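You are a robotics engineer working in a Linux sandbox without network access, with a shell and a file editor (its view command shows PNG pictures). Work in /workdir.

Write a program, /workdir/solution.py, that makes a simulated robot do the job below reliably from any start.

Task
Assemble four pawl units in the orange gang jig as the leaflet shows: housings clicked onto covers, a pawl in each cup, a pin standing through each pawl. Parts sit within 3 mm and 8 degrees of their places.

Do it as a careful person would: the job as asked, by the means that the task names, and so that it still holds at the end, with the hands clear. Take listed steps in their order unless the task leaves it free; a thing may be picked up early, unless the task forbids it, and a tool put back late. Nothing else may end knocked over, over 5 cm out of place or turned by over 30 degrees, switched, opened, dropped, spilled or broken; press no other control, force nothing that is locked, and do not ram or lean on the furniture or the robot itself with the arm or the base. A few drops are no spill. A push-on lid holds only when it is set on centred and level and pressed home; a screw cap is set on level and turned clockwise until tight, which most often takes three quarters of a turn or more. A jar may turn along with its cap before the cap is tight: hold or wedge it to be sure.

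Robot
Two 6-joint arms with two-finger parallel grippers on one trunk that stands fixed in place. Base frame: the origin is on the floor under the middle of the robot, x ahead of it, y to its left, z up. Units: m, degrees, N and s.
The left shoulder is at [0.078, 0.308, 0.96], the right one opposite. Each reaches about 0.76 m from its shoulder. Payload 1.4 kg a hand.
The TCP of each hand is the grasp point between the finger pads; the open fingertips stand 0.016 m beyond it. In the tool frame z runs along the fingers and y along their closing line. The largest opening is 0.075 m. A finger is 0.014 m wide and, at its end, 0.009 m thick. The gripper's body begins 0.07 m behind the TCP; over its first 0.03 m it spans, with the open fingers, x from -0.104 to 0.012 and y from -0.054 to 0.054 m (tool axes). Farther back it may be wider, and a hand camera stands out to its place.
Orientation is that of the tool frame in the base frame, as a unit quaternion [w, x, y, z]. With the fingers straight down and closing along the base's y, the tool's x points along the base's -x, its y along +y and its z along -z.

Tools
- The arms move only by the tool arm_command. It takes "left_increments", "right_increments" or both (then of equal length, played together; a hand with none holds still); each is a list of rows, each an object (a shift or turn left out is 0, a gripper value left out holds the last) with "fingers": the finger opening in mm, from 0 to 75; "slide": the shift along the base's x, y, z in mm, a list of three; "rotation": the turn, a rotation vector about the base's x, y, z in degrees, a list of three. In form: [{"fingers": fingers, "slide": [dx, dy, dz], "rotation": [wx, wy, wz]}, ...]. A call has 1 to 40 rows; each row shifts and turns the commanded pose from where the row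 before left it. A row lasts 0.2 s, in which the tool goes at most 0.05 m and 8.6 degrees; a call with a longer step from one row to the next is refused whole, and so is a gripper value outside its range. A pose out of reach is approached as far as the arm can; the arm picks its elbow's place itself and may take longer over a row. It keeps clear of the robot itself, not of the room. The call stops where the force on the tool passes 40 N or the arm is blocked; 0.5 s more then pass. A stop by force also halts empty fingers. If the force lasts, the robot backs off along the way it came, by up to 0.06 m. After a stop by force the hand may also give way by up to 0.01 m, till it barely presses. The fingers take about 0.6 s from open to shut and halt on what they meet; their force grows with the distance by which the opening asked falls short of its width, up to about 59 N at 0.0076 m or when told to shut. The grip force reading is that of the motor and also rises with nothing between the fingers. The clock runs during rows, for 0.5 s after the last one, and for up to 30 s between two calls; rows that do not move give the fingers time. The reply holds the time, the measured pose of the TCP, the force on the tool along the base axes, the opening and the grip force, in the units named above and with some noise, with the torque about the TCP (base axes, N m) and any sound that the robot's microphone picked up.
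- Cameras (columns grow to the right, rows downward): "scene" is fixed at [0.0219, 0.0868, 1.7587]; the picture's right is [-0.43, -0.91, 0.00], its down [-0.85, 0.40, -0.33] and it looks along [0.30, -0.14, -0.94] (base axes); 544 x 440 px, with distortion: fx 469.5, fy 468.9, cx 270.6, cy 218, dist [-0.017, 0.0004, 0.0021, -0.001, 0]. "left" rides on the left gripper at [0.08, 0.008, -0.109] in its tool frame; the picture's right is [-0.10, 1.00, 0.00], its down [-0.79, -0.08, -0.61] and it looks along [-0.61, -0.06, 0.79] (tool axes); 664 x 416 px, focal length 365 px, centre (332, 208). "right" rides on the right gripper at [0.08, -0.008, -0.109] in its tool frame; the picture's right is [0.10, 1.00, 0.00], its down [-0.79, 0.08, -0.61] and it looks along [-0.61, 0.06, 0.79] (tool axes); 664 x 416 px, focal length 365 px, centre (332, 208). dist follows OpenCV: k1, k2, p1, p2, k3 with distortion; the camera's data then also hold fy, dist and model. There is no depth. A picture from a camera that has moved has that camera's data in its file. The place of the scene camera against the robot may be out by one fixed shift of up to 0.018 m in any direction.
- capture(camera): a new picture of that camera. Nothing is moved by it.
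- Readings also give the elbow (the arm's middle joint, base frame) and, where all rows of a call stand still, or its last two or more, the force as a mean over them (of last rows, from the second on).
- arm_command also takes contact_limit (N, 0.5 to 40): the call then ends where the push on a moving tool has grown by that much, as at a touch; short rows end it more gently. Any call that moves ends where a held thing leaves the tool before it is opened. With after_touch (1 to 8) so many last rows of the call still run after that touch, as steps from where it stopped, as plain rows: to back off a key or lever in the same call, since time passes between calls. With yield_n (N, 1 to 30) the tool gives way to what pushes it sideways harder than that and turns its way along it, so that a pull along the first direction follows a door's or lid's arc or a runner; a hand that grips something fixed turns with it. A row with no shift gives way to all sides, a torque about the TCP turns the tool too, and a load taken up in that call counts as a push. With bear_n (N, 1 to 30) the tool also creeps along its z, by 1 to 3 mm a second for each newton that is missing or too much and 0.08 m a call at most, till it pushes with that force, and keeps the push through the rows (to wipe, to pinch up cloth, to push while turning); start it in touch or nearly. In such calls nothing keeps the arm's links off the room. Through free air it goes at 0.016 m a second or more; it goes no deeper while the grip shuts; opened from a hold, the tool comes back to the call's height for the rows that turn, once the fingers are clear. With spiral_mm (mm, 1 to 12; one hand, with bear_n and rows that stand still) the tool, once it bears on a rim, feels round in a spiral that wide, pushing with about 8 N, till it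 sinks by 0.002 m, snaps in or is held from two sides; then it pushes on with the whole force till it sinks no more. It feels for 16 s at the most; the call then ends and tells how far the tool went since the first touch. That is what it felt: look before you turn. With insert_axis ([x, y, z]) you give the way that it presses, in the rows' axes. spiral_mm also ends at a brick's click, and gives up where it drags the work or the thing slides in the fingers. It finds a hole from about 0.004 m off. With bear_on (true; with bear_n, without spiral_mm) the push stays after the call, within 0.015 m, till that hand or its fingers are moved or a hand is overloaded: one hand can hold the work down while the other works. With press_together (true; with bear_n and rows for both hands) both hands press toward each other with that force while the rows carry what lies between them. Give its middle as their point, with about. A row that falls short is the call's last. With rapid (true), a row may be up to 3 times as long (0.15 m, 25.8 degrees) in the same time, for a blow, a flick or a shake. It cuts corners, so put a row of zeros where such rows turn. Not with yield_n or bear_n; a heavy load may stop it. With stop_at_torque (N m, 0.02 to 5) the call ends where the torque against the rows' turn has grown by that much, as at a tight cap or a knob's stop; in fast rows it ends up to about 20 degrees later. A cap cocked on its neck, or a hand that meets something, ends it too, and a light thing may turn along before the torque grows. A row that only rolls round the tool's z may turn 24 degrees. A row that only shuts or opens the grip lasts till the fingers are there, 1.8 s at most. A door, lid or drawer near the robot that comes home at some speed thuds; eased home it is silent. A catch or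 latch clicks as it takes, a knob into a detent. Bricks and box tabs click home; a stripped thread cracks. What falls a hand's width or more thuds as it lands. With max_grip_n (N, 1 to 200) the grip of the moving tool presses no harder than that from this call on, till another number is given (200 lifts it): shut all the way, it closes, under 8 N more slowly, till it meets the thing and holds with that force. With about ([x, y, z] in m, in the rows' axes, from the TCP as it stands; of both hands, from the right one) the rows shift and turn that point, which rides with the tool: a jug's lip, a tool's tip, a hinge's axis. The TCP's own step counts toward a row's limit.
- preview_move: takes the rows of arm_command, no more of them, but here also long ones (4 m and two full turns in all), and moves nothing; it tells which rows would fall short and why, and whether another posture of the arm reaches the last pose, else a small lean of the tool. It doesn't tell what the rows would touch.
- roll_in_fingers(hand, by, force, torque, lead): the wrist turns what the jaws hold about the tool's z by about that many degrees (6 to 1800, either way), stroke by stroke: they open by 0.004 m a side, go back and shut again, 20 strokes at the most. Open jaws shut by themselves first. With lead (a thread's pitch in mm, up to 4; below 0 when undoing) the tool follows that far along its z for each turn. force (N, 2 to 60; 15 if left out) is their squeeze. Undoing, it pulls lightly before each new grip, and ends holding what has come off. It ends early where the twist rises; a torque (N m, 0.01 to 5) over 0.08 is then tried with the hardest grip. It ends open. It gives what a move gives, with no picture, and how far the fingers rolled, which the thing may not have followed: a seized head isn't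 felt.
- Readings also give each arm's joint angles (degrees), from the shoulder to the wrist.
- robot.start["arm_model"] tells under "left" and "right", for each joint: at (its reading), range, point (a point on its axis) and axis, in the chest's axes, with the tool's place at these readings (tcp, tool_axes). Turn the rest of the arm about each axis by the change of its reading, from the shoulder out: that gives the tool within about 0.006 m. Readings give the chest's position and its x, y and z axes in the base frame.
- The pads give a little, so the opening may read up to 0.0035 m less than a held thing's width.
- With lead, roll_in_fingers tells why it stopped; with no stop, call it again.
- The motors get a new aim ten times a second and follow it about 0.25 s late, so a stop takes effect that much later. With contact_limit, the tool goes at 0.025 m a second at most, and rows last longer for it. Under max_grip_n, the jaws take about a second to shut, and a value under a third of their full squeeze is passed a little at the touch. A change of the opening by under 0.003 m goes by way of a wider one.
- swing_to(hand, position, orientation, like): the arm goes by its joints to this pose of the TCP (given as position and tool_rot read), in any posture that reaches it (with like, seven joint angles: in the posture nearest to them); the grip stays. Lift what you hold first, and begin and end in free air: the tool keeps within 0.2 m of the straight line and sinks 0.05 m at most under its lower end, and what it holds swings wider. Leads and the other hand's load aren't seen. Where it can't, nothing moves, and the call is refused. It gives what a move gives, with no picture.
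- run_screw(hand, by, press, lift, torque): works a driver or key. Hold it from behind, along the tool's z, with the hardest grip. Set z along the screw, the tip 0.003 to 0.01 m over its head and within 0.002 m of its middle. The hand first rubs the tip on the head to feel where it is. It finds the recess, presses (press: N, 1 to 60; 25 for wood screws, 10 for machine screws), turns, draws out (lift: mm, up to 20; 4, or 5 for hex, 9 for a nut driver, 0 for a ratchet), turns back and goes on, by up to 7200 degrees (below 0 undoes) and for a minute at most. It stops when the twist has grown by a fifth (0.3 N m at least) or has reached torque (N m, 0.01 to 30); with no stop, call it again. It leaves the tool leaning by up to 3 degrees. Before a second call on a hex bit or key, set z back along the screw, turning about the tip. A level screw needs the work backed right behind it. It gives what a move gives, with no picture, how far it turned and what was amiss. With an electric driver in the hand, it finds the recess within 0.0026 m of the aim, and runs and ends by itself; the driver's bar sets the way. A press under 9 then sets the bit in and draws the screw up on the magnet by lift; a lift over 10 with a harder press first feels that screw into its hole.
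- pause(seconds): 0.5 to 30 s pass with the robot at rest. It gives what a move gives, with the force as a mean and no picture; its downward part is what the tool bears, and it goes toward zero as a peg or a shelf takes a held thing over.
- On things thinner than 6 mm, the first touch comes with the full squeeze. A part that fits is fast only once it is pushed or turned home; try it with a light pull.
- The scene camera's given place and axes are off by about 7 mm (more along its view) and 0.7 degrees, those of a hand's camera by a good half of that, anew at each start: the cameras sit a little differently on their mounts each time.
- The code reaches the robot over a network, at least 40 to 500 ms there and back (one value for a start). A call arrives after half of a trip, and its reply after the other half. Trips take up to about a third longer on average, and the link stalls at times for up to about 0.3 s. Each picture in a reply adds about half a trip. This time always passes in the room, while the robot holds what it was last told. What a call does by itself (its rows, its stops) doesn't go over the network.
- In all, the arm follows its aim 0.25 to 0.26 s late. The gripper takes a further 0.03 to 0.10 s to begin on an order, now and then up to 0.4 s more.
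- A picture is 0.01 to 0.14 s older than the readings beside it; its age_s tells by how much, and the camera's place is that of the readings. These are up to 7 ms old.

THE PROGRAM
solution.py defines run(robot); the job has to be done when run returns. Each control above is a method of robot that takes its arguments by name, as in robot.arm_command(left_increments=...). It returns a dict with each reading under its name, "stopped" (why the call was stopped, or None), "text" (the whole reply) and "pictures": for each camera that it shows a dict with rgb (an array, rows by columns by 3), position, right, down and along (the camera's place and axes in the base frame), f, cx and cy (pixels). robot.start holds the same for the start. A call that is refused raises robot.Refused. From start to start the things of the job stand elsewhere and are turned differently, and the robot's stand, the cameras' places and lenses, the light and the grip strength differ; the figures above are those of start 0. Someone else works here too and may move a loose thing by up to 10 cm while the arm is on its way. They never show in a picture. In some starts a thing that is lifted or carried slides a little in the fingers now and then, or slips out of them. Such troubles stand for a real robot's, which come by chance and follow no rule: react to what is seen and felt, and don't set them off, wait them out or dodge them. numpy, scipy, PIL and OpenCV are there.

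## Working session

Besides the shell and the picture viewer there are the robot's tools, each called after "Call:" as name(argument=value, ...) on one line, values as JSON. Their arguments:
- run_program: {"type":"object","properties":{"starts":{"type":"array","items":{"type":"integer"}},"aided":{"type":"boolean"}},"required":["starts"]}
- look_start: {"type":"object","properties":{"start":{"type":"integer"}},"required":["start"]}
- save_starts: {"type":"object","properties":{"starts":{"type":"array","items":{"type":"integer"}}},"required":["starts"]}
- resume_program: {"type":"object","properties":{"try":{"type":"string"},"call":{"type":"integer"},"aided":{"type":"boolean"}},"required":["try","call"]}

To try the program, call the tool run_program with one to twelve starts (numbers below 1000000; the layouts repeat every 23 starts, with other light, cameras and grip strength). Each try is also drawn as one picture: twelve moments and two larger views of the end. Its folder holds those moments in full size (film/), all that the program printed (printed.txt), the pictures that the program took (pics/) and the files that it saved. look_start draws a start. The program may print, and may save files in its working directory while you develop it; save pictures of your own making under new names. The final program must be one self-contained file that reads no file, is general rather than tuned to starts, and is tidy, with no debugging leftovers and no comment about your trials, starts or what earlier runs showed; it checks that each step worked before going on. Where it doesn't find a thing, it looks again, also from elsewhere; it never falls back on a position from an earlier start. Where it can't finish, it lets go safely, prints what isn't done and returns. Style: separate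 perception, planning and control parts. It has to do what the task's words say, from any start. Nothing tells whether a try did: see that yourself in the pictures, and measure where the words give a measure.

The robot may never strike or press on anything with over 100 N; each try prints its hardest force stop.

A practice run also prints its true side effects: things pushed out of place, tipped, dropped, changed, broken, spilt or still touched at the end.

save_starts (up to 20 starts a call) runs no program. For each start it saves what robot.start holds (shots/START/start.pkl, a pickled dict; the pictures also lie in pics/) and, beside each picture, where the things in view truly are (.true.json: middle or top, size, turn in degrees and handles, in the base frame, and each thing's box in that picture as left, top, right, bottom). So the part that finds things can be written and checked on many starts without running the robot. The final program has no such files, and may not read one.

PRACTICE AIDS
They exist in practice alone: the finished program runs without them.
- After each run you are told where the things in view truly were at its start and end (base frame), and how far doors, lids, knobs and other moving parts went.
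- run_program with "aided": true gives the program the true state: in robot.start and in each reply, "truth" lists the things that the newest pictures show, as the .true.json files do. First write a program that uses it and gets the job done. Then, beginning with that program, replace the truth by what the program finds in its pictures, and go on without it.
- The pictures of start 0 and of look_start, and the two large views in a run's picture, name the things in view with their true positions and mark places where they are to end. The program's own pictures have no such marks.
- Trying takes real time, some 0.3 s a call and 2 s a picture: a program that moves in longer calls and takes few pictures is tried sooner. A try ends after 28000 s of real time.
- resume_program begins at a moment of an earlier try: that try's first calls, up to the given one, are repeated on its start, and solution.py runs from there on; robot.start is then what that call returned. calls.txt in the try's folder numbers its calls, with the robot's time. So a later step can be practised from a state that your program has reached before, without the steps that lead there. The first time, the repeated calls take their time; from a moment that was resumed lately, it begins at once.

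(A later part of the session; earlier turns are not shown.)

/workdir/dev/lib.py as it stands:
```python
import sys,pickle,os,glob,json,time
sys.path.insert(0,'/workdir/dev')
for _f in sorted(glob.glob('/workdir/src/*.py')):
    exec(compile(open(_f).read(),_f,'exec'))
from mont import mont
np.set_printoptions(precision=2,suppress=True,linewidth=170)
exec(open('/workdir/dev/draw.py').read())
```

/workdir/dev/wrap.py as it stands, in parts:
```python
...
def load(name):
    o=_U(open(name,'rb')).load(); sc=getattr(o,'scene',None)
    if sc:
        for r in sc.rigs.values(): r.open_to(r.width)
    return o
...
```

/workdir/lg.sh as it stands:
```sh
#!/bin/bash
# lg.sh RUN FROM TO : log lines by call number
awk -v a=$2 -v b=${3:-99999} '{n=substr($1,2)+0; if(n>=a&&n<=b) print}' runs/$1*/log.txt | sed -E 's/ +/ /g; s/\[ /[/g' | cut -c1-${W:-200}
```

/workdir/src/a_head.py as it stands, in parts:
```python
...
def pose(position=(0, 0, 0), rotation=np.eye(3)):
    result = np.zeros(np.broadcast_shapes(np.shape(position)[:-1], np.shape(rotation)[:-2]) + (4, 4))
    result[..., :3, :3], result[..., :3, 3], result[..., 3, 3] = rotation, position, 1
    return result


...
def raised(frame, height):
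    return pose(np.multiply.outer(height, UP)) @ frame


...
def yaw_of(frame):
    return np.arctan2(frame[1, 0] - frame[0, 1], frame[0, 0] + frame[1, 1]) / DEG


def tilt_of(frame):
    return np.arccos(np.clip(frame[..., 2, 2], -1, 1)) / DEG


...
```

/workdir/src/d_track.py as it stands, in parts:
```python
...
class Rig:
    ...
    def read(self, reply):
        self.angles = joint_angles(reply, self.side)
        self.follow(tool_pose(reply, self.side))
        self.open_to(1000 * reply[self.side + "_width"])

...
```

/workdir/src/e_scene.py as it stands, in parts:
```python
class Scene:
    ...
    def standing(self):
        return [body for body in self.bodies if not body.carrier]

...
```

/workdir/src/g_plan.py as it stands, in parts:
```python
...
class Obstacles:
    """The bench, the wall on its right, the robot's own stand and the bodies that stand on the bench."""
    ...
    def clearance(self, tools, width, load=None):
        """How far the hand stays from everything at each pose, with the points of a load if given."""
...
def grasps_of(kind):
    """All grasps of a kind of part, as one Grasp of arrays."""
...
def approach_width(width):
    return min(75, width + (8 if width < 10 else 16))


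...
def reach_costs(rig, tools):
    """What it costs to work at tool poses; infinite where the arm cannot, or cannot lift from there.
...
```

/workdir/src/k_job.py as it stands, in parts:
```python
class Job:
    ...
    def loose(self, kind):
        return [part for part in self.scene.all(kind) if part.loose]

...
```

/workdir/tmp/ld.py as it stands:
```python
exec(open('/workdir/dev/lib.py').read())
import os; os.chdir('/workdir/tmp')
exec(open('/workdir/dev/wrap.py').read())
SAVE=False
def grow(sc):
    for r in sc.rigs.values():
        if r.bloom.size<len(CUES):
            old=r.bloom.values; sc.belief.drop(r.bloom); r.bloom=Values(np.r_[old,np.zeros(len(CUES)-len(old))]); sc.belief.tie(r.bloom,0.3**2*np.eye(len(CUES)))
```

```bash
cd /workdir && W=230 ./lg.sh 037_start93 380 570 | grep -v "move \|creep\|fingers\|adopt" | uniq | head -90
```

```text
[382 751s] look left 0.5s shift [0.68 0.14] han0.83/682 jig0.76/336 str0.93/621 paw0.95/85 paw0.86/135
[390 758s] look left 0.5s shift [0.54 0.07] han0.83/698 jig0.73/339 str0.91/612 paw0.92/99 paw0.87/138
[392 761s] look left 0.4s shift [1.19 0.11] paw0.97/70 jig0.72/348 str0.94/603 paw0.92/141
[392 761s] GRIPPED w 6.6 [-0.3 0.5 -1. 1.6 -0.2 6.9]
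[394 764s] look left 0.7s shift [0.69 0.04] paw0.96/67 jig0.68/504 str0.91/518 hou0.78/390 hou0.68/21 hou0.93/51 paw0.04/69 paw0.96/120
[394 764s] PICKED pawl w 6.6 inhand [-0.3 0.5 -1.1 1.5 -0.1 7. ]
[397 770s] look left 0.4s shift [0.88 0.18] paw0.91/76 jig0.72/641 rac0.96/378 hou0.84/1010 hou0.80/513 hou0.84/793 paw0.82/79
[399 773s] look left 0.6s shift [0.51 0.09] paw0.88/76 jig0.72/655 rac0.95/339 hou0.83/1267 hou0.85/669 hou0.80/696 paw0.85/99
[401 775s] look left 0.6s shift [0.31 0.04] paw0.96/76 jig0.72/696 rac0.98/339 hou0.84/1278 hou0.87/695 hou0.77/687 paw0.88/94
[418 791s] look left 0.6s shift [0.92 0.11] paw0.93/65 jig0.68/748 rac0.95/312 hou0.83/1328 hou0.87/814 hou0.81/546 paw0.90/90
[418 791s] DOWN [0.3 -0.1 0.4] yaw -0.1 tilt 0.8 inhand [2. -0.1 25. ] w 6.6
[421 796s] look left 0.5s shift [0.99 0.2 ] han0.80/714 jig0.82/638 rac0.95/357 hou0.84/972 hou0.78/464 hou0.86/870 paw0.82/68
[424 805s] look left 0.6s shift [1.08 0.23] han0.89/672 jig0.67/648 str0.89/126 hou0.89/765 hou0.88/616 hou0.89/732 hou0.90/1265 paw0.76/50
[426 813s] look left 0.5s shift [0.8 0.16] han0.81/672 jig0.72/585 rac0.78/429 hou0.82/394 hou0.84/555 hou0.84/1195
[426 813s] EXAMINED pawl [0.1 -0. -0.6] yaw 0.7 tilt 0.6 [0.93 304.81] at [458. 38.] hyaw 0.5 shank False
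[429 819s] look left 0.4s shift [0.8 0.2] han0.92/673 str0.90/1023 paw0.00/114 paw0.90/105
[432 826s] look left 0.4s shift [1.5 0.22] han0.91/673 str0.84/658 paw0.05/119 paw0.93/80
[432 826s] LOSE pawl [587.56 268.82 13.77]
[434 828s] look left 0.2s shift [0.36 0.06] han0.90/673 str0.81/707 paw0.90/81
[438 838s] look left 0.5s shift [0.24 0.14] han0.92/673 jig0.65/489 rac0.99/33 str0.85/659 hou0.83/207 hou0.75/96
[440 842s] look left 0.3s shift [0.48 0.11] han0.92/673 str0.88/1073 paw0.85/105
[440 842s] SEARCHED pawl [588. 269. 14.] ['[598.7 218.9 14. ] yaw 27.8 tilt 111.5']
[440 842s] GRIP pawl [598.7 218.9 14. ] yaw 27.8 tilt 111.5 left False w 3 tip [-0.1 7.5 1.6] roll 34 goal [355.2 242.3 4.6] yaw -90.0 tilt 52.0 lean 29 47
[445 865s] look left 0.3s shift [0.78 0.27] han0.85/707 str0.89/834 paw0.90/90 paw0.84/110
[447 868s] look left 0.3s shift [0.57 0.17] han0.86/707 str0.88/846 paw0.92/92 paw0.88/118
[449 870s] look left 0.3s shift [0.77 0.14] han0.85/691 str0.86/836 paw0.88/95 paw0.88/97
[451 873s] look left 0.3s shift [0.41 0.16] paw0.75/88 str0.85/859 paw0.89/95
[454 881s] look left 0.5s shift [1.68 0.17] han0.87/707 str0.88/841 paw0.78/54 paw0.28/119
[454 881s] LOSE pawl [605.55 214.57 13.27]
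[454 881s] TROUBLE a pawl is not where it was
[460 894s] look left 0.3s shift [0.45 0.16] han0.91/676 str0.90/901 paw0.89/90
[462 900s] look left 0.5s shift [0.84 0.21] han0.91/676 jig0.65/515 rac0.85/261 str0.87/422 hou0.83/307 hou0.79/165
[464 906s] look left 0.3s shift [0.99 0.16] han0.90/676 jig0.58/251 str0.87/685 hou0.84/121
[464 906s] SEARCHED pawl [606. 215. 13.] ['[622.2 208.9 5.7] yaw 90.2 tilt 107.2']
[464 906s] GRIP pawl [593.3 352.9 11.6] yaw -86.5 tilt 43.5 left False w 8 tip [1. 3.6 8.8] roll 0 goal [349.2 357.3 2.3] yaw 0.0 tilt 24.0 lean 17 33
[469 935s] look left 0.3s shift [0.76 0.1 ] han0.86/709 str0.91/1068 paw0.93/107 paw0.83/92
[471 940s] look left 0.4s shift [0.37 0.16] han0.83/709 str0.91/1077 paw0.88/114 paw0.63/94
[473 944s] look left 0.2s shift [0.36 0.06] han0.82/709 str0.90/1082 paw0.83/112 paw0.64/96
[481 958s] look left 0.3s shift [0.2 0.02] han0.82/706 str0.90/1042 paw0.39/95 paw0.61/98
[483 962s] look left 0.3s shift [0.33 0.09] han0.81/706 str0.91/1074 paw0.40/104 paw0.60/98
[485 966s] look left 1.7s shift [0.5 0.11] paw0.91/86 str0.91/1048 paw0.61/101
[485 966s] GRIPPED w 6.7 [5.1 0.4 -1.4 1.7 -29.1 0.5]
[487 973s] look left 0.2s shift [0.25 0.04] paw0.93/109 str0.90/1092 paw0.76/93
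[487 973s] PICKED pawl w 6.7 inhand [5.5 0.8 -1.4 3.1 -30.2 1.1]
[491 983s] look left 0.5s shift [0.75 0.3 ] paw0.97/109 jig0.76/483 str0.94/288 hou0.70/21 hou0.61/279 hou0.68/321
[493 988s] look left 0.4s shift [0.94 0.29] paw0.97/112 jig0.78/432 str0.95/267 hou0.77/21 hou0.49/180 hou0.66/201
[503 1006s] look left 0.5s shift [0.87 0.21] paw0.97/112 jig0.73/417 str0.94/267 hou0.45/162 hou0.67/171
[503 1006s] DOWN [0.6 -0.4 1. ] yaw 1.3 tilt 0.9 inhand [13.6 -0. 15.9] w 6.6
[506 1018s] LOSE pawl [351.88 297.87 7.85]
[510 1029s] look left 0.2s shift [0.49 0.19] han0.91/676 str0.95/246
[512 1037s] look left 0.2s shift [0.43 0.11] han0.88/676 jig0.87/147 str0.94/198
[514 1042s] look left 0.5s shift [0.23 0.16] han0.92/661 jig0.58/610 str0.92/339 hou0.73/195 hou0.85/255 hou0.43/120
[514 1042s] SEARCHED pawl [352. 298. 8.] ['[348.4 303.6 0.1] yaw -118.7 tilt 0.8']
[514 1042s] GRIP pawl [348.4 303.6 0.1] yaw -118.7 tilt 0.8 left True w 8 tip [0. 0. 5.7] roll 0 goal [353.8 137.3 48.2] yaw 0.1 tilt 0.2 lean 1 0
[517 1064s] look left 0.2s shift [0.5 0.2] han0.74/709 str0.98/141 paw0.94/109
[519 1069s] look left 0.2s shift [0.13 0.05] han0.66/706 str1.00/30 paw0.90/96
[521 1073s] look left 0.2s shift [0.1 0.04] han0.61/684 paw0.67/84
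[526 1081s] look left 0.2s shift [0.18 0.08] han0.57/687 paw0.79/87
[528 1086s] look left 0.1s shift [0.07 0.04] paw0.87/47
[528 1086s] GRIPPED w 6.6 [0.8 0. 0.4 -0. -0.1 -1.4]
[530 1091s] look left 0.2s shift [0.38 0.13] paw0.91/51 str0.99/117
[530 1091s] PICKED pawl w 6.5 inhand [0.8 0. 0.5 -0.1 -0.2 -2. ]
[533 1103s] look left 0.5s shift [1.01 0.13] paw0.79/51 jig0.86/1082 hou0.98/96 hou0.87/1132 hou0.83/273 hou0.88/906 paw0.92/58
[535 1108s] look left 0.6s shift [0.12 0.08] paw0.85/51 jig0.85/1206 hou0.98/24 hou0.86/1123 hou0.88/117 hou0.87/924 paw0.91/54
[539 1116s] look left 0.5s shift [0.26 0.05] paw0.87/50 jig0.84/1219 hou0.98/21 hou0.86/1129 hou0.86/141 hou0.89/912 paw0.93/54
[553 1140s] look left 0.6s shift [0.25 0.08] paw0.83/51 jig0.84/1212 hou0.86/1105 hou0.81/51 hou0.87/942 paw0.90/57
[553 1140s] DOWN [-0.3 0.4 0.8] yaw -0.1 tilt 0.5 inhand [-0.7 -0.1 22.5] w 6.6
[556 1148s] look left 0.7s shift [0.67 0.13] han0.79/714 jig0.89/1081 hou0.98/72 hou0.86/1198 hou0.89/219 hou0.89/891 paw0.91/52
[559 1156s] look left 0.8s shift [0.27 0.13] han0.86/676 jig0.78/1007 hou0.89/144 hou0.88/1372 hou0.87/879 hou0.84/1019 paw0.87/74
[562 1169s] look left 0.6s shift [1.11 0.07] han0.85/652 jig0.71/893 rac0.96/42 hou0.85/473 hou0.86/1193 hou0.79/367 hou0.85/300 paw0.94/18 paw0.90/16
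[562 1169s] EXAMINED pawl [-0.6 0.2 -0.6] yaw -2.0 tilt 0.4 [0.96 320.38] at [354. 37.] hyaw -0.1 shank False
[562 1169s] TROUBLE no pawl can be picked up
[562 1169s] GRIP pin [586.5 -82.9 7.3] yaw 0.3 tilt 0.5 right True w 5 tip [1.8 0.5 19.9] roll 0 goal [353.7 37. 40.9] yaw 135.2 tilt 0.1 lean 24 24
[567 1217s] look right 0.5s shift [1.32 0.11] han0.81/690 jig0.59/372 rac0.74/1263 pin0.56/91 pin0.60/80 pin0.60/76 hou0.91/113
[569 1222s] look right 0.5s shift [0.48 0.13] han0.79/690 jig0.67/375 rac0.82/1413 pin0.65/99 pin0.66/91 pin0.57/88 hou0.89/75
```

```bash
cd /workdir && cat cr.py; W=230 ./lg.sh 037_start93 440 456 | grep "move \|creep\|fingers"; python3 cr.py 037_start93 3 1.0 400 930 100 500 445 449 451 454 460 464
```

```text
import sys,glob,cv2; sys.path.insert(0,'dev'); from mont import mont
# cr.py RUN cols scale x0 x1 y0 y1 n...   (crop of overlays, in picture pixels)
r=sorted(glob.glob(f'runs/{sys.argv[1]}*'))[0]; x0,x1,y0,y1=[2*int(a) for a in sys.argv[4:8]]; ns=sys.argv[8:]
mont([cv2.imread(f'{r}/ov/{int(n):04d}.jpg')[y0:y1,x0:x1] for n in ns],int(sys.argv[2]),'tmp/m.png',float(sys.argv[3]),ns)
[441 856s] move l [581.4 269.2 90. ] by 15.3 err [-1. 0.08 -1.67] rot [0.02 0.1 0.02] F [0.2, 0.0, -0.8] w 74.8
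[442 859s] move l [596.5 215. 90. ] by 56.6 err [-1.15 1.02 -0.16] rot [-0.01 0.43 0.15] F [-4.8, 1.1, 0.0] w 74.8
[443 861s] move l [596.5 214.9 67. ] by 22.9 err [-0.34 0.51 1.15] rot [0.18 0.43 -0.02] F [0.6, -0.3, 0.6] w 74.8
[444 865s] fingers 11.2 11.0 jitter [-0.6 -0. 0.4]
[446 868s] move l [596.4 215.1 47. ] by 22.3 err [1.02 -0.66 1.36] rot [-0.05 0.39 0.15] F [0.3, -0.8, 0.7] w 11.0
[448 870s] move l [596.3 215.1 38. ] by 10.8 err [-1.24 0.19 -2.68] rot [0.14 0.32 -0.17] F [1.6, -0.8, -0.9] w 11.0
[450 873s] fingers 0 2.5 jitter [-0.9 0.5 1.6]
[452 876s] fingers 11.2 11.4 jitter [0.4 -0. 0.5]
[453 881s] move l [593. 223.8 44.1] by 10.4 err [0.53 -0.14 2.69] rot [0.13 -0.02 -0.14] F [1.0, -0.4, 0.1] w 11.4
[455 884s] fingers 17.4 17.7 jitter [-0.7 0. -0.2]
[456 887s] move l [593.3 224. 88.5] by 40.0 err [-0.07 -0.04 -2.83] rot [-0.01 0.17 0.04] F [0.1, -0.5, -0.7] w 17.7
```

View /workdir/tmp/m.png

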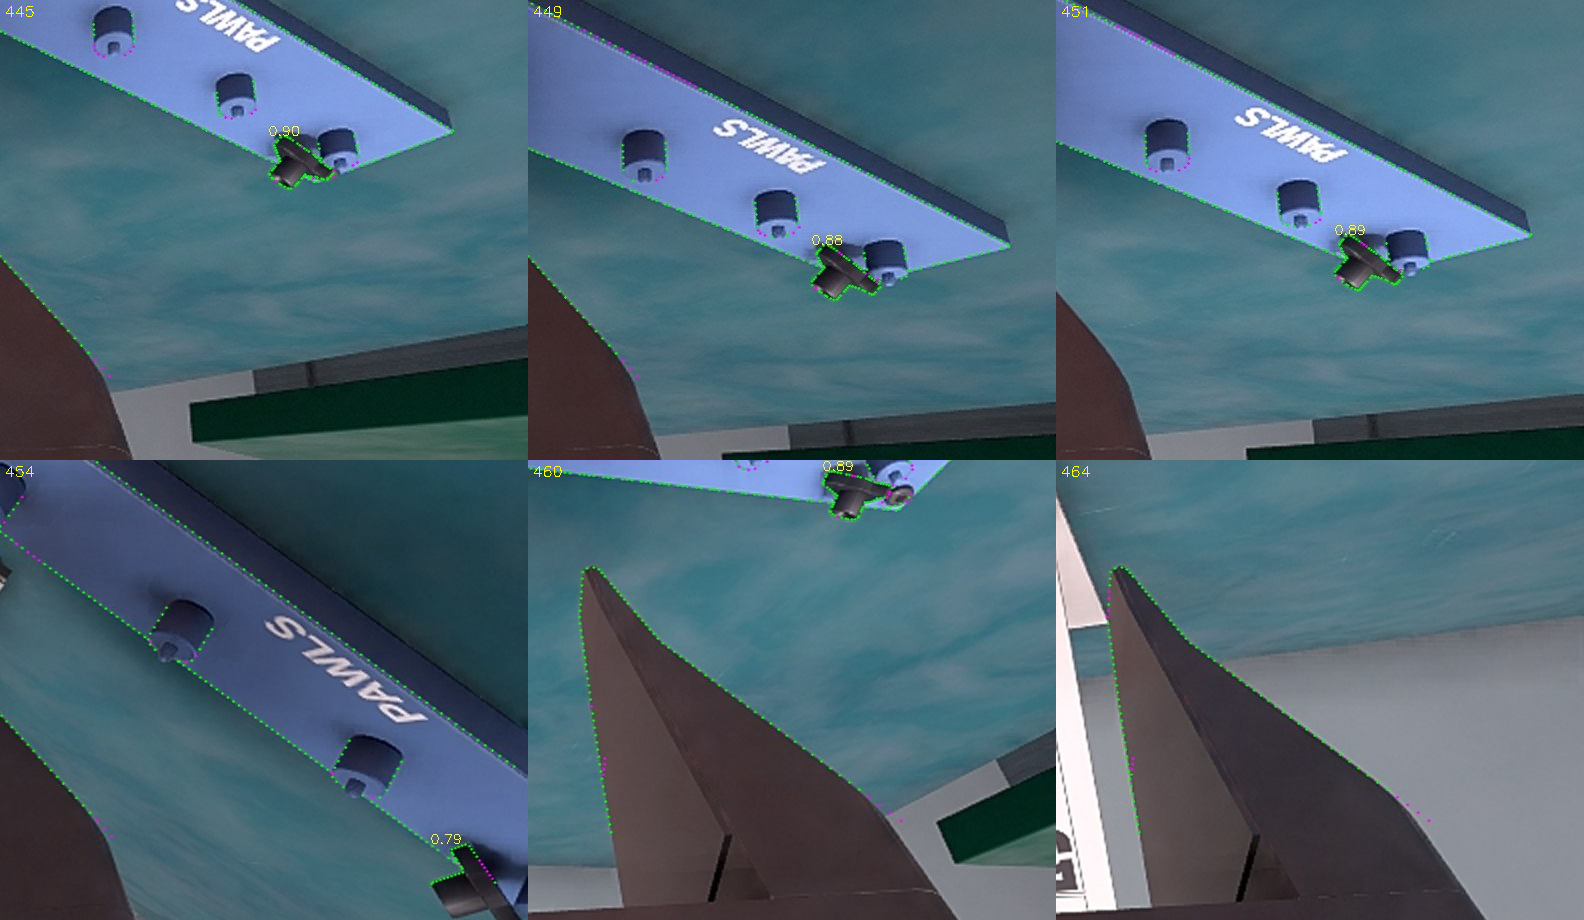

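```bash
cd /workdir && python3 cr.py 037_start93 3 1.2 230 430 40 200 445 449 451 454 460 464
```

```text
(no output)
```

View /workdir/tmp/m.png

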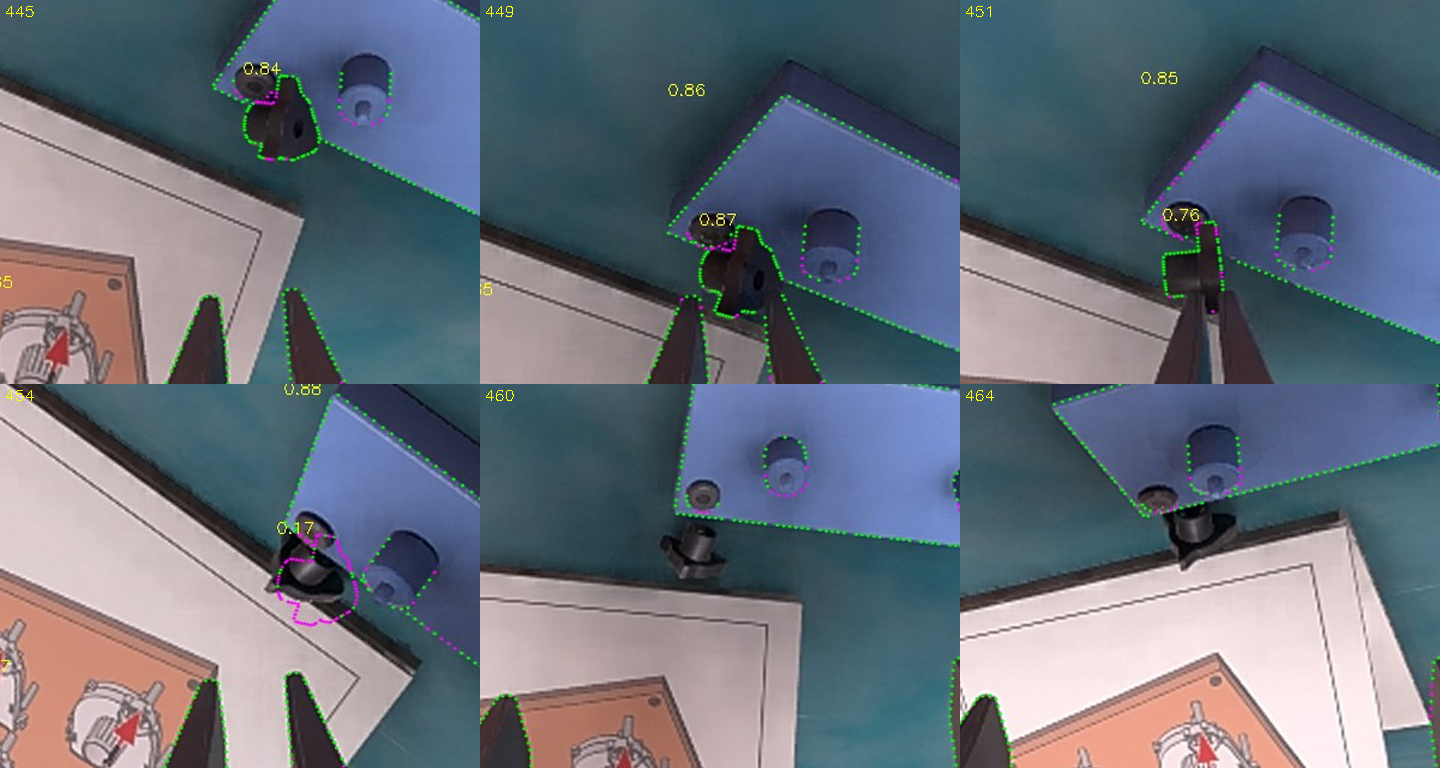

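```bash
cd /workdir && cat > tmp/m2.py <<'EOF'
exec(open('/workdir/tmp/ld.py').read())
J=load('/workdir/runs/037_start93/ck562.pkl'); sc=J.scene
for b in sc.bodies: print(b.kind,b.pose[:3,3],round(yaw_of(b.pose)),round(float(tilt_of(b.pose))))
part=J.loose('pawl')[0]; print(part.pose)
g=grasps_of('pawl'); tools=part.pose@g.pose; ob=Obstacles(sc,[part])
for side,rig in sc.rigs.items():
    c=reach_costs(rig,tools); ok=np.nonzero(np.isfinite(c))[0]; print(side,len(ok))
    rows=[]
    for i in ok:
        w=g.width[i]
        room=[ob.clearance(raised(tools[i:i+1],l),o)[0] for l,o in ((0,w),(0,approach_width(w)),(10,approach_width(w)),(22,approach_width(w)))]
        per={}
        for b in ob.bodies:
            if b.kind in('leaflet','strip'):
                o2=Obstacles(sc,[x for x in sc.standing() if x is not b]); per[b.kind]=round(float(o2.clearance(tools[i:i+1],approach_width(w))[0]),1)
        rows.append((min(room),i,round(w,1),round(c[i],1),round(g.cost[i],1),np.round(room,1),tools[i][:3,2],tools[i][:3,0],per))
    rows.sort(key=lambda r:-r[0])
    for r in rows[:12]: print(r[1:])
EOF
export OMP_NUM_THREADS=1 OPENBLAS_NUM_THREADS=1; python3 tmp/m2.py
```

```text
jig [431.13  70.67   0.11] 0 0
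rack [ 586.78 -148.85   -0.7 ] 0 0
strip [585.56 291.19  -0.42] 0 0
leaflet [640.  35.   0.] 0 0
pin [ 587.38 -214.65    6.95] 0 0
pin [ 586.94 -170.77    7.12] 0 0
pin [ 586.69 -126.76    7.35] 0 1
pin [586.47 -82.91   7.33] 0 0
cover [380.24  19.77  19.35] 0 1
cover [484.22  21.71  19.33] 0 2
cover [380.16 119.78  19.42] 0 2
cover [485.12 120.8   19.45] -2 2
housing [483.28 120.49  36.8 ] 0 0
housing [379.23  20.07  37.01] 0 0
housing [379.18 120.47  37.04] 0 0
housing [483.53  20.91  36.75] 1 0
pawl [457.63 137.22  45.43] 0 0
pawl [457.94  37.51  45.48] 1 1
pawl [622.07 209.12   5.67] 91 107
pawl [353.17  37.12  45.75] -2 0
[[  0.29   0.23  -0.93 622.07]
 [  0.93  -0.3    0.22 209.12]
 [ -0.23  -0.93  -0.3    5.67]
 [  0.     0.     0.     1.  ]]
left 28
(np.int64(1376), np.float64(3.2), np.float64(2.1), np.float64(1.8), array([ 2.3,  0. ,  5.7, 13.6]), array([ 0.37,  0.54, -0.76]), array([-0.01, -0.82, -0.58]), {'strip': 0.0, 'leaflet': 3.8})
(np.int64(1384), np.float64(3.2), np.float64(2.1), np.float64(0.9), array([ 1.8,  0. ,  4. , 13.1]), array([ 0.37,  0.54, -0.76]), array([-0.01, -0.82, -0.58]), {'strip': 0.0, 'leaflet': 1.8})
(np.int64(1400), np.float64(3.2), np.float64(1.1), np.float64(1.2), array([ 2.1,  0. ,  5.7, 13.6]), array([ 0.36,  0.32, -0.88]), array([-0.1 , -0.92, -0.38]), {'strip': 0.0, 'leaflet': 3.7})
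(np.int64(1408), np.float64(3.2), np.float64(1.1), np.float64(0.3), array([ 1.8,  0. ,  4.8, 13.4]), array([ 0.36,  0.32, -0.88]), array([-0.1 , -0.92, -0.38]), {'strip': 0.0, 'leaflet': 2.4})
(np.int64(1416), np.float64(3.2), np.float64(1.1), np.float64(1.2), array([ 1.9,  0. ,  3.9, 13.3]), array([ 0.36,  0.32, -0.88]), array([-0.1 , -0.92, -0.38]), {'strip': 0.0, 'leaflet': 1.1})
(np.int64(1424), np.float64(3.2), np.float64(0.5), np.float64(1.8), array([ 1.6,  0. ,  6.5, 11.5]), array([ 0.32,  0.09, -0.94]), array([-0.18, -0.97, -0.15]), {'strip': 0.0, 'leaflet': 4.4})
(np.int64(1428), np.float64(3.2), np.float64(0.5), np.float64(1.8), array([ 1.6,  0. ,  6.5, 11.5]), array([ 0.32,  0.09, -0.94]), array([0.18, 0.97, 0.15]), {'strip': 0.0, 'leaflet': 4.4})
(np.int64(1432), np.float64(3.2), np.float64(0.5), np.float64(0.9), array([ 1.6,  0. ,  6.3, 13.9]), array([ 0.32,  0.09, -0.94]), array([-0.18, -0.97, -0.15]), {'strip': 0.0, 'leaflet': 3.9})
(np.int64(1436), np.float64(3.2), np.float64(0.5), np.float64(0.9), array([ 1.6,  0. ,  6.3, 13.9]), array([ 0.32,  0.09, -0.94]), array([0.18, 0.97, 0.15]), {'strip': 0.0, 'leaflet': 3.9})
(np.int64(1440), np.float64(3.2), np.float64(0.5), np.float64(1.8), array([ 1.9,  0. ,  6.3, 14.1]), array([ 0.32,  0.09, -0.94]), array([-0.18, -0.97, -0.15]), {'strip': 0.0, 'leaflet': 3.4})
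(np.int64(1444), np.float64(3.2), np.float64(0.5), np.float64(1.8), array([ 1.9,  0. ,  6.3, 14.1]), array([ 0.32,  0.09, -0.94]), array([0.18, 0.97, 0.15]), {'strip': 0.0, 'leaflet': 3.4})
(np.int64(1448), np.float64(3.2), np.float64(0.4), np.float64(3.4), array([1.3, 0. , 6.2, 9.3]), array([ 0.27, -0.15, -0.95]), array([-0.25, -0.96,  0.08]), {'strip': 0.0, 'leaflet': 2.6})
right 0
```

```bash
cd /workdir && W=230 ./lg.sh 037_start101 20 200 | grep -v "creep\|fingers\|adopt" | uniq | awk '{n=substr($1,2)+0} n<45 || n>130 || !/look|move/' | head -130
```

```text
[20 82s] move r [297.3 -64.7 210.5] by 318.5 err [0.22 0.86 -1.08] rot [-0.16 0.47 -0.16] F [-1.1, -1.1, -0.4] w 74.8
[21 82s] look right 0.6s shift [2.01 0.28] han0.88/695 cov0.83/189 hou0.83/54 hou0.82/534 jig0.90/2091 rac0.89/216 cov0.91/393 cov0.86/195 hou0.76/465 str0.89/102
[22 89s] move r [401.5 -124.8 199.9] by 122.7 err [0.18 0.25 -1.26] rot [0.17 0.07 -0.11] F [-0.9, -0.1, 0.4] w 74.8
[23 89s] look right 0.5s shift [1.09 0.42] han0.88/695 cov0.85/225 jig0.88/1479 rac0.78/768 cov0.93/267 hou0.90/102 str0.83/285
[24 96s] move r [390.5 -355.4 183.2] by 231.6 err [1.37 -1.47 1.04] rot [0.14 0.04 -0.3 ] F [1.6, 0.2, 0.8] w 74.8
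[25 96s] look right 0.3s shift [1.02 0.24] han0.87/695 rac0.89/849 cov0.92/423
[26 102s] move r [469. -340. 272.3] by 118.7 err [-0.55 1.64 1.48] rot [-0.1 0.27 -0. ] F [-0.1, -0.1, 0.9] w 74.8
[27 102s] look right 0.2s shift [0.44 0.1 ] han0.90/696 rac0.81/741
[28 109s] move r [478. -119.1 272.3] by 219.3 err [-0.13 -0.3 -1.74] rot [-0.15 -0. -0.26] F [-2.1, -0.7, -2.2] w 74.8
[29 109s] look right 0.3s shift [0.61 0.08] han0.88/696 cov0.84/297 jig0.90/246 rac0.93/42 hou0.91/168 str0.83/366 cov0.84/279
[29 109s] SURVEYED
[29 109s] cover [563.6 49.2 15. ] z0 0.11 yaw 177.4 tilt 0.1 
[29 109s] housing [434.2 339.1 17.2] z0 0.01 yaw 72.3 tilt 0.1 
[29 109s] housing [347.1 193.4 17.2] z0 0.01 yaw -174.9 tilt 0.0 
[29 109s] jig [398.9 1.9 25.5] z0 0.12 yaw -2.6 tilt 0.1 
[29 109s] rack [543.5 -224.7 8.1] z0 -0.25 yaw -2.6 tilt 0.2 
[29 109s] cover [343.9 -241.1 15.2] z0 0.21 yaw 26.3 tilt 0.0 
[29 109s] cover [459.9 -364.3 15. ] z0 0.09 yaw -162.7 tilt 0.1 
[29 109s] housing [459.7 189.6 17.1] z0 -0.11 yaw -0.5 tilt 0.0 
[29 109s] housing [587.5 394.6 17.1] z0 -0.07 yaw 4.1 tilt 0.0 
[29 109s] strip [563.6 214.8 9.9] z0 -0.08 yaw -2.5 tilt 0.1 
[29 109s] cover [702.1 -314.3 14.9] z0 0.0 yaw -89.6 tilt 0.0 
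[29 109s] leaflet [746.4 29.9 133.5] z0 0.0 yaw -3.0 tilt 0.0 
[29 109s] pin [540.5 -290.7 20.2] z0 7.72 yaw -2.6 tilt 0.2 
[29 109s] pin [542.5 -246.7 20.2] z0 7.74 yaw -2.6 tilt 0.2 
[29 109s] pin [544.5 -202.7 20.3] z0 7.75 yaw -2.6 tilt 0.2 
[29 109s] pin [546.5 -158.8 20.3] z0 7.77 yaw -2.6 tilt 0.2 
[29 109s] GRIP cover [571.2 48.8 0.1] yaw 177.4 tilt 0.1 left True w 70 tip [5.8 1.4 9.7] roll 0 goal [349.2 54.2 17.6] yaw -2.6 tilt 0.1 lean 16 16
[30 115s] move r [270. -449.7 240. ] by 391.9 err [-1.92 1.07 -1.62] rot [0.13 0.12 0.24] F [-1.6, 0.2, -0.1] w 74.8
[31 120s] move l [529.6 70. 90. ] by 465.5 err [-0.48 -1.66 0.5 ] rot [-0.01 0.12 0.06] F [-2.8, 0.7, 0.6] w 75.0
[32 122s] move l [565.5 52.5 71.4] by 44.1 err [-5.82 0.88 -11.81] rot [0.64 2.01 -0.06] F [7.1, -1.5, -0.7] w 75.0
[33 122s] look left 0.4s shift [11.4 1.08] han0.81/695 cov0.02/737 jig0.05/1082 str0.00/96
[33 122s] LOSE cover [563.57 49.14 15.05]
[33 122s] TROUBLE a cover is not where it was
[35 128s] move l [551.3 56.7 84.3] by 40.3 err [4.43 0.02 5.64] rot [-0.34 -1.12 -0.05] F [1.8, -0.9, 0.0] w 75.0
[36 134s] TEXT stopped in row 22 (left hand): the arm was blocked; the commanded pose is now the measured one | left joints allow a turn about the tool's z of: [150.0, -90.0] / stops so far: 1 / stopped in row 22 (left hand): the 
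[36 134s] TROUBLE the arm was stopped: stopped in row 22 (left hand): the arm was blocked; the commanded pose is now the measured one
[36 134s] GRIP cover [337.1 -244.5 0.2] yaw 26.3 tilt 0.0 right True w 58 tip [1.6 0. 11.2] roll 0 goal [349.2 54.1 17.6] yaw -2.6 tilt 0.1 lean 16 16
[37 139s] move l [270. 425.3 240. ] by 427.5 err [5.84 -3.66 5.96] rot [-0.57 -1.31 0.05] F [3.5, 1.1, 1.2] w 75.0
[38 143s] move r [334.3 -245.9 90. ] by 259.8 err [0.59 0.53 -1.11] rot [-0.18 0.13 -0.12] F [-2.2, -1.0, -0.1] w 74.8
[39 144s] move r [334.2 -245.9 73. ] by 15.9 err [-0.21 -0.08 -0.5 ] rot [-0.11 0.08 0. ] F [0.4, 0.8, 0.8] w 74.8
[40 144s] look right 0.5s shift [1.41 0.11] han0.88/696 jig0.82/861 rac0.97/336 cov0.87/659 cov0.90/354
[41 148s] move r [334.1 -245.9 46. ] by 27.0 err [-1.66 -0.5 -1.7 ] rot [-0.22 0.07 0.01] F [0.2, 0.0, 0.6] w 74.8
[42 148s] look right 0.4s shift [0.77 0.1 ] han0.86/696 jig0.83/309 rac0.99/60 cov0.86/698 cov0.91/294
[43 151s] move r [334. -245.9 29.5] by 15.1 err [-1.84 -0.89 -3.54] rot [-0.28 0.28 -0.09] F [0.2, -0.8, 0.6] w 74.8
[44 151s] look right 0.3s shift [0.67 0.1 ] han0.81/696 jig0.91/144 cov0.83/720 cov0.86/237
[114 228s] GRIPPED w 57.2 [0.4 0.8 1. 3.6 -1.2 -1.3]
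[116 232s] PICKED cover w 57.2 inhand [0.4 0.8 1. 3.7 -1. -1.4]
[123 246s] DOWN [-0.5 0.4 1.1] yaw 0.2 tilt 0.2 inhand [4.9 1. 26.1] w 57.2
[126 252s] EXAMINED cover [-1.2 0.2 1.5] yaw 0.3 tilt 0.1 [0.83 609.4 ] at [345. -45.] hyaw False shank False
[126 252s] GRIP cover [467.4 -361.6 0.2] yaw -162.8 tilt 0.2 right True w 70 tip [5.8 0.7 9.5] roll 0 goal [349.4 54.6 17.5] yaw -2.5 tilt 0.1 lean 8 8
[131 265s] move r [461.1 -361.6 44.9] by 23.9 err [-1.69 -0.07 -0.31] rot [0.06 0.31 0.11] F [0.7, -0.5, 0.2] w 75.1
[132 265s] look right 0.3s shift [0.32 0.05] han0.74/696 rac0.79/452 cov0.88/761 pin0.54/82
[133 268s] move r [461.2 -361.5 28.4] by 16.0 err [-0.17 0.65 0.02] rot [0.06 0.07 0.04] F [0.1, -1.3, 0.4] w 75.1
[134 268s] look right 0.2s shift [0.77 0.13] han0.69/680 rac0.81/446 cov0.85/745 pin0.39/41
[136 271s] look right 0.3s shift [0.49 0.06] cov0.84/775 rac0.81/446 pin0.43/37
[136 271s] GRIPPED w 69.3 [1.4 -0.2 -1.1 -0.1 0.1 0.2]
[137 275s] move r [460.9 -360. 73.2] by 45.0 err [-0.32 -0.02 -2.54] rot [0.08 0.43 -0.04] F [0.2, -0.6, -0.8] w 69.3
[138 275s] look right 0.3s shift [0.56 0.13] cov0.84/778 rac0.81/487 pin0.33/79
[138 275s] PICKED cover w 69.3 inhand [1.4 -0.2 -1.1 -0.1 0.1 0.1]
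[139 278s] move r [459.9 -359.8 90. ] by 19.5 err [-0.34 0.15 -2.03] rot [0. -0.09 -0.02] F [-0.1, 0.6, -1.1] w 69.3
[140 286s] move r [454.7 -53.5 90.9] by 306.2 err [-1.34 -0.52 -1.41] rot [-0.51 -0.08 -0.13] F [-1.7, -0.8, -0.2] w 68.7
[141 286s] look right 0.7s shift [0.96 0.29] cov0.31/727 jig0.76/1785 hou0.87/96 cov0.81/573
[142 290s] move r [454.7 -53.4 70. ] by 19.5 err [-1.14 -0.74 -0.78] rot [-0.45 -0.06 0.27] F [-2.6, -1.2, -0.1] w 68.7
[143 290s] look right 0.5s shift [0.33 0.07] cov0.32/732 jig0.75/1868 cov0.84/570
[145 292s] look right 0.7s shift [0.38 0.07] cov0.41/724 jig0.76/1835 cov0.89/561
[146 296s] move r [454.8 -53.3 43.6] by 24.0 err [-0.45 -2.36 5.17] rot [-0.02 -0.32 -0.62] F [0.0, -1.3, 2.6] w 68.7
[147 296s] look right 0.6s shift [1.13 0.21] cov0.41/665 jig0.74/1484 cov0.87/452
[147 296s] DOWN [0. -3. 4.5] yaw -0.8 tilt 0.3 inhand [0.5 6. 27.9] w 68.7
[148 300s] move r [454.4 -56.3 75.1] by 25.5 err [-0.9 -1.05 -2.82] rot [-0.13 0.16 0.02] F [0.3, 1.2, -0.2] w 68.7
[149 300s] look right 0.7s shift [0.67 0.09] cov0.34/724 jig0.76/1839 cov0.89/561
[150 303s] move r [454.8 -53.3 70.1] by 4.9 err [-0.86 -0.69 -0.86] rot [-0.04 -0.06 0.02] F [-1.9, -2.1, -0.3] w 68.7
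[151 303s] look right 0.7s shift [0.49 0.12] cov0.35/733 jig0.76/1864 cov0.89/567
[152 308s] move r [454.8 -53.3 43.6] by 25.8 err [-0.53 -2.56 7.54] rot [-0.21 -0.18 -0.21] F [-2.9, -1.4, 3.9] w 68.7
[153 308s] look right 0.7s shift [1.02 0.2 ] cov0.38/666 jig0.75/1478 cov0.84/479
[153 308s] DOWN [0.1 -3. 6.9] yaw -0.3 tilt 0.4 inhand [0.5 6. 28. ] w 68.7
[154 311s] move r [454.6 -56.2 75.2] by 23.1 err [0.4 -0.07 -2.31] rot [0.09 -0.26 -0.3 ] F [-0.3, 1.0, -1.2] w 68.7
[155 311s] look right 0.7s shift [0.55 0.09] cov0.36/717 jig0.77/1818 cov0.90/573
[156 314s] move r [454.7 -54.6 70.1] by 2.8 err [-0.62 0.21 0.25] rot [-0.14 -0.28 0.16] F [-1.9, -1.7, -0.6] w 68.7
[157 314s] look right 0.7s shift [0.37 0.13] cov0.36/720 jig0.76/1864 cov0.90/567
[158 319s] move r [454.7 -54.6 43.6] by 27.1 err [-0.61 -1.04 7.08] rot [-0.17 -0.35 -0.18] F [-2.2, -2.0, 2.6] w 68.7
[159 319s] look right 0.5s shift [1.12 0.24] cov0.38/678 jig0.74/1480 cov0.87/461
[159 319s] DOWN [0.1 -1.7 6.4] yaw -0.2 tilt 0.6 inhand [0.5 6. 28. ] w 68.7
[160 322s] move r [454.5 -56.2 75.2] by 23.6 err [0.11 -0.2 -1.04] rot [-0.19 0.17 -0.11] F [-2.6, -2.5, -1.1] w 68.7
[161 322s] look right 0.7s shift [0.46 0.08] cov0.39/719 jig0.75/1831 cov0.91/561
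[162 325s] move r [454.9 -52. 70.1] by 5.8 err [0.25 0.33 -1.66] rot [0.02 -0.32 0.07] F [-2.1, -1.7, 0.7] w 68.7
[163 325s] look right 0.8s shift [0.25 0.06] cov0.38/723 jig0.76/1877 cov0.90/568
[164 330s] move r [454.9 -52. 43.6] by 25.0 err [0.49 1.19 20.1 ] rot [0.45 -0.72 -0.24] F [2.9, 3.0, 8.5] w 68.7
[165 330s] look right 0.7s shift [1.17 0.09] cov0.32/713 jig0.76/1871 cov0.87/547
[165 330s] DOWN [0.4 1.8 19.7] yaw -0.2 tilt 0.9 inhand [0.4 6. 28. ] w 68.7
[166 333s] move r [455. -50.5 75.2] by 10.3 err [-0.9 -0.56 -3.31] rot [-0.12 0.03 -0.08] F [-0.1, -0.8, -1.8] w 68.7
[167 333s] look right 0.6s shift [0.95 0.18] cov0.36/726 jig0.77/1871 cov0.90/586
[168 336s] move r [453.7 -53.3 70.1] by 2.1 err [-0.17 1.8 0.09] rot [0.29 -0.52 0.3 ] F [-0.5, 0.6, 0.5] w 68.7
[169 336s] look right 0.7s shift [0.23 0.05] cov0.35/720 jig0.76/1871 cov0.89/579
[171 338s] look right 0.7s shift [0.2 0.07] cov0.34/722 jig0.77/1880 cov0.92/561
[178 346s] look right 0.7s shift [0.2 0.06] cov0.36/728 jig0.77/1859 cov0.91/564
[179 351s] move r [453.7 -53.3 43.6] by 24.3 err [0.1 -1.11 7.6 ] rot [0.05 -0.36 -0.21] F [-3.4, -3.5, 5.0] w 68.7
[180 351s] look right 0.7s shift [1.94 0.22] cov0.40/676 jig0.74/1495 cov0.87/470
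[180 351s] DOWN [1.1 -2.7 7.1] yaw -0.4 tilt 0.4 inhand [0.5 6. 28. ] w 68.7
[181 354s] move r [454.5 -56. 75.2] by 22.9 err [-1.34 -0.77 -1.15] rot [-0.02 -0.15 0.03] F [-0.1, -1.4, -0.3] w 68.7
[182 354s] look right 0.8s shift [0.54 0.11] cov0.36/736 jig0.77/1846 cov0.92/558
[183 357s] move r [455.8 -53.4 70.1] by 5.8 err [-1.01 -1.21 -0.19] rot [-0.18 0.04 -0.19] F [-2.1, -2.3, -0.7] w 68.7
[184 357s] look right 0.8s shift [0.22 0.06] cov0.34/733 jig0.76/1841 cov0.91/570
[186 360s] look right 0.5s shift [0.12 0.08] cov0.36/736 jig0.75/1809 cov0.91/564
[187 364s] move r [455.8 -53.4 43.7] by 26.1 err [-1.24 -1.91 7.68] rot [-0.36 0.11 -0.18] F [-1.7, -0.2, 3.5] w 68.7
[188 364s] look right 0.7s shift [0.93 0.21] cov0.39/665 jig0.74/1514 cov0.88/470
[188 364s] DOWN [-1.1 -2.8 6.8] yaw -0.2 tilt 0.5 inhand [0.4 6. 28.1] w 68.7
[189 368s] move r [454.7 -55.9 75.2] by 23.2 err [0.41 0.1 0.16] rot [0.04 -0.18 -0.07] F [-4.1, -3.1, -0.4] w 68.7
[190 368s] look right 0.8s shift [0.54 0.1 ] cov0.36/730 jig0.75/1842 cov0.92/573
[190 368s] TROUBLE a cover did not go into its place
[192 374s] move r [455.2 -55. 115.4] by 40.0 err [-0.64 -0.27 -1.14] rot [-0.11 0.21 0. ] F [0.0, -0.2, -0.7] w 68.7
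[193 374s] look right 0.8s shift [0.39 0.11] cov0.33/725 hou0.56/225 jig0.78/1612 hou0.72/207 cov0.92/540
[194 381s] move r [413.3 -194.2 90. ] by 147.3 err [-0.49 0.19 -1.6 ] rot [-0.07 0.27 0.08] F [2.4, 1.1, 0.5] w 68.7
[195 382s] move r [413.3 -194.3 55.8] by 32.6 err [0.13 -0.11 -1.36] rot [-0.04 0.23 -0.02] F [-0.9, 0.2, 1.4] w 68.7
[196 382s] look right 1.0s shift [0.55 0.1 ] cov0.50/721 jig0.80/826 rac0.97/507 pin0.54/16 pin0.35/26 pin0.00/15
[197 386s] move r [411.2 -193.9 35.7] by 18.7 err [-1.25 -0.14 -0.08] rot [-0.17 0.32 0.3 ] F [1.3, -0.2, 0.2] w 68.7
[198 386s] look right 0.3s shift [0.68 0.2 ] cov0.56/736 jig0.83/616 rac0.99/180
[200 388s] look right 0.3s shift [0.23 0.06] cov0.57/734 jig0.82/616 rac0.99/180
```

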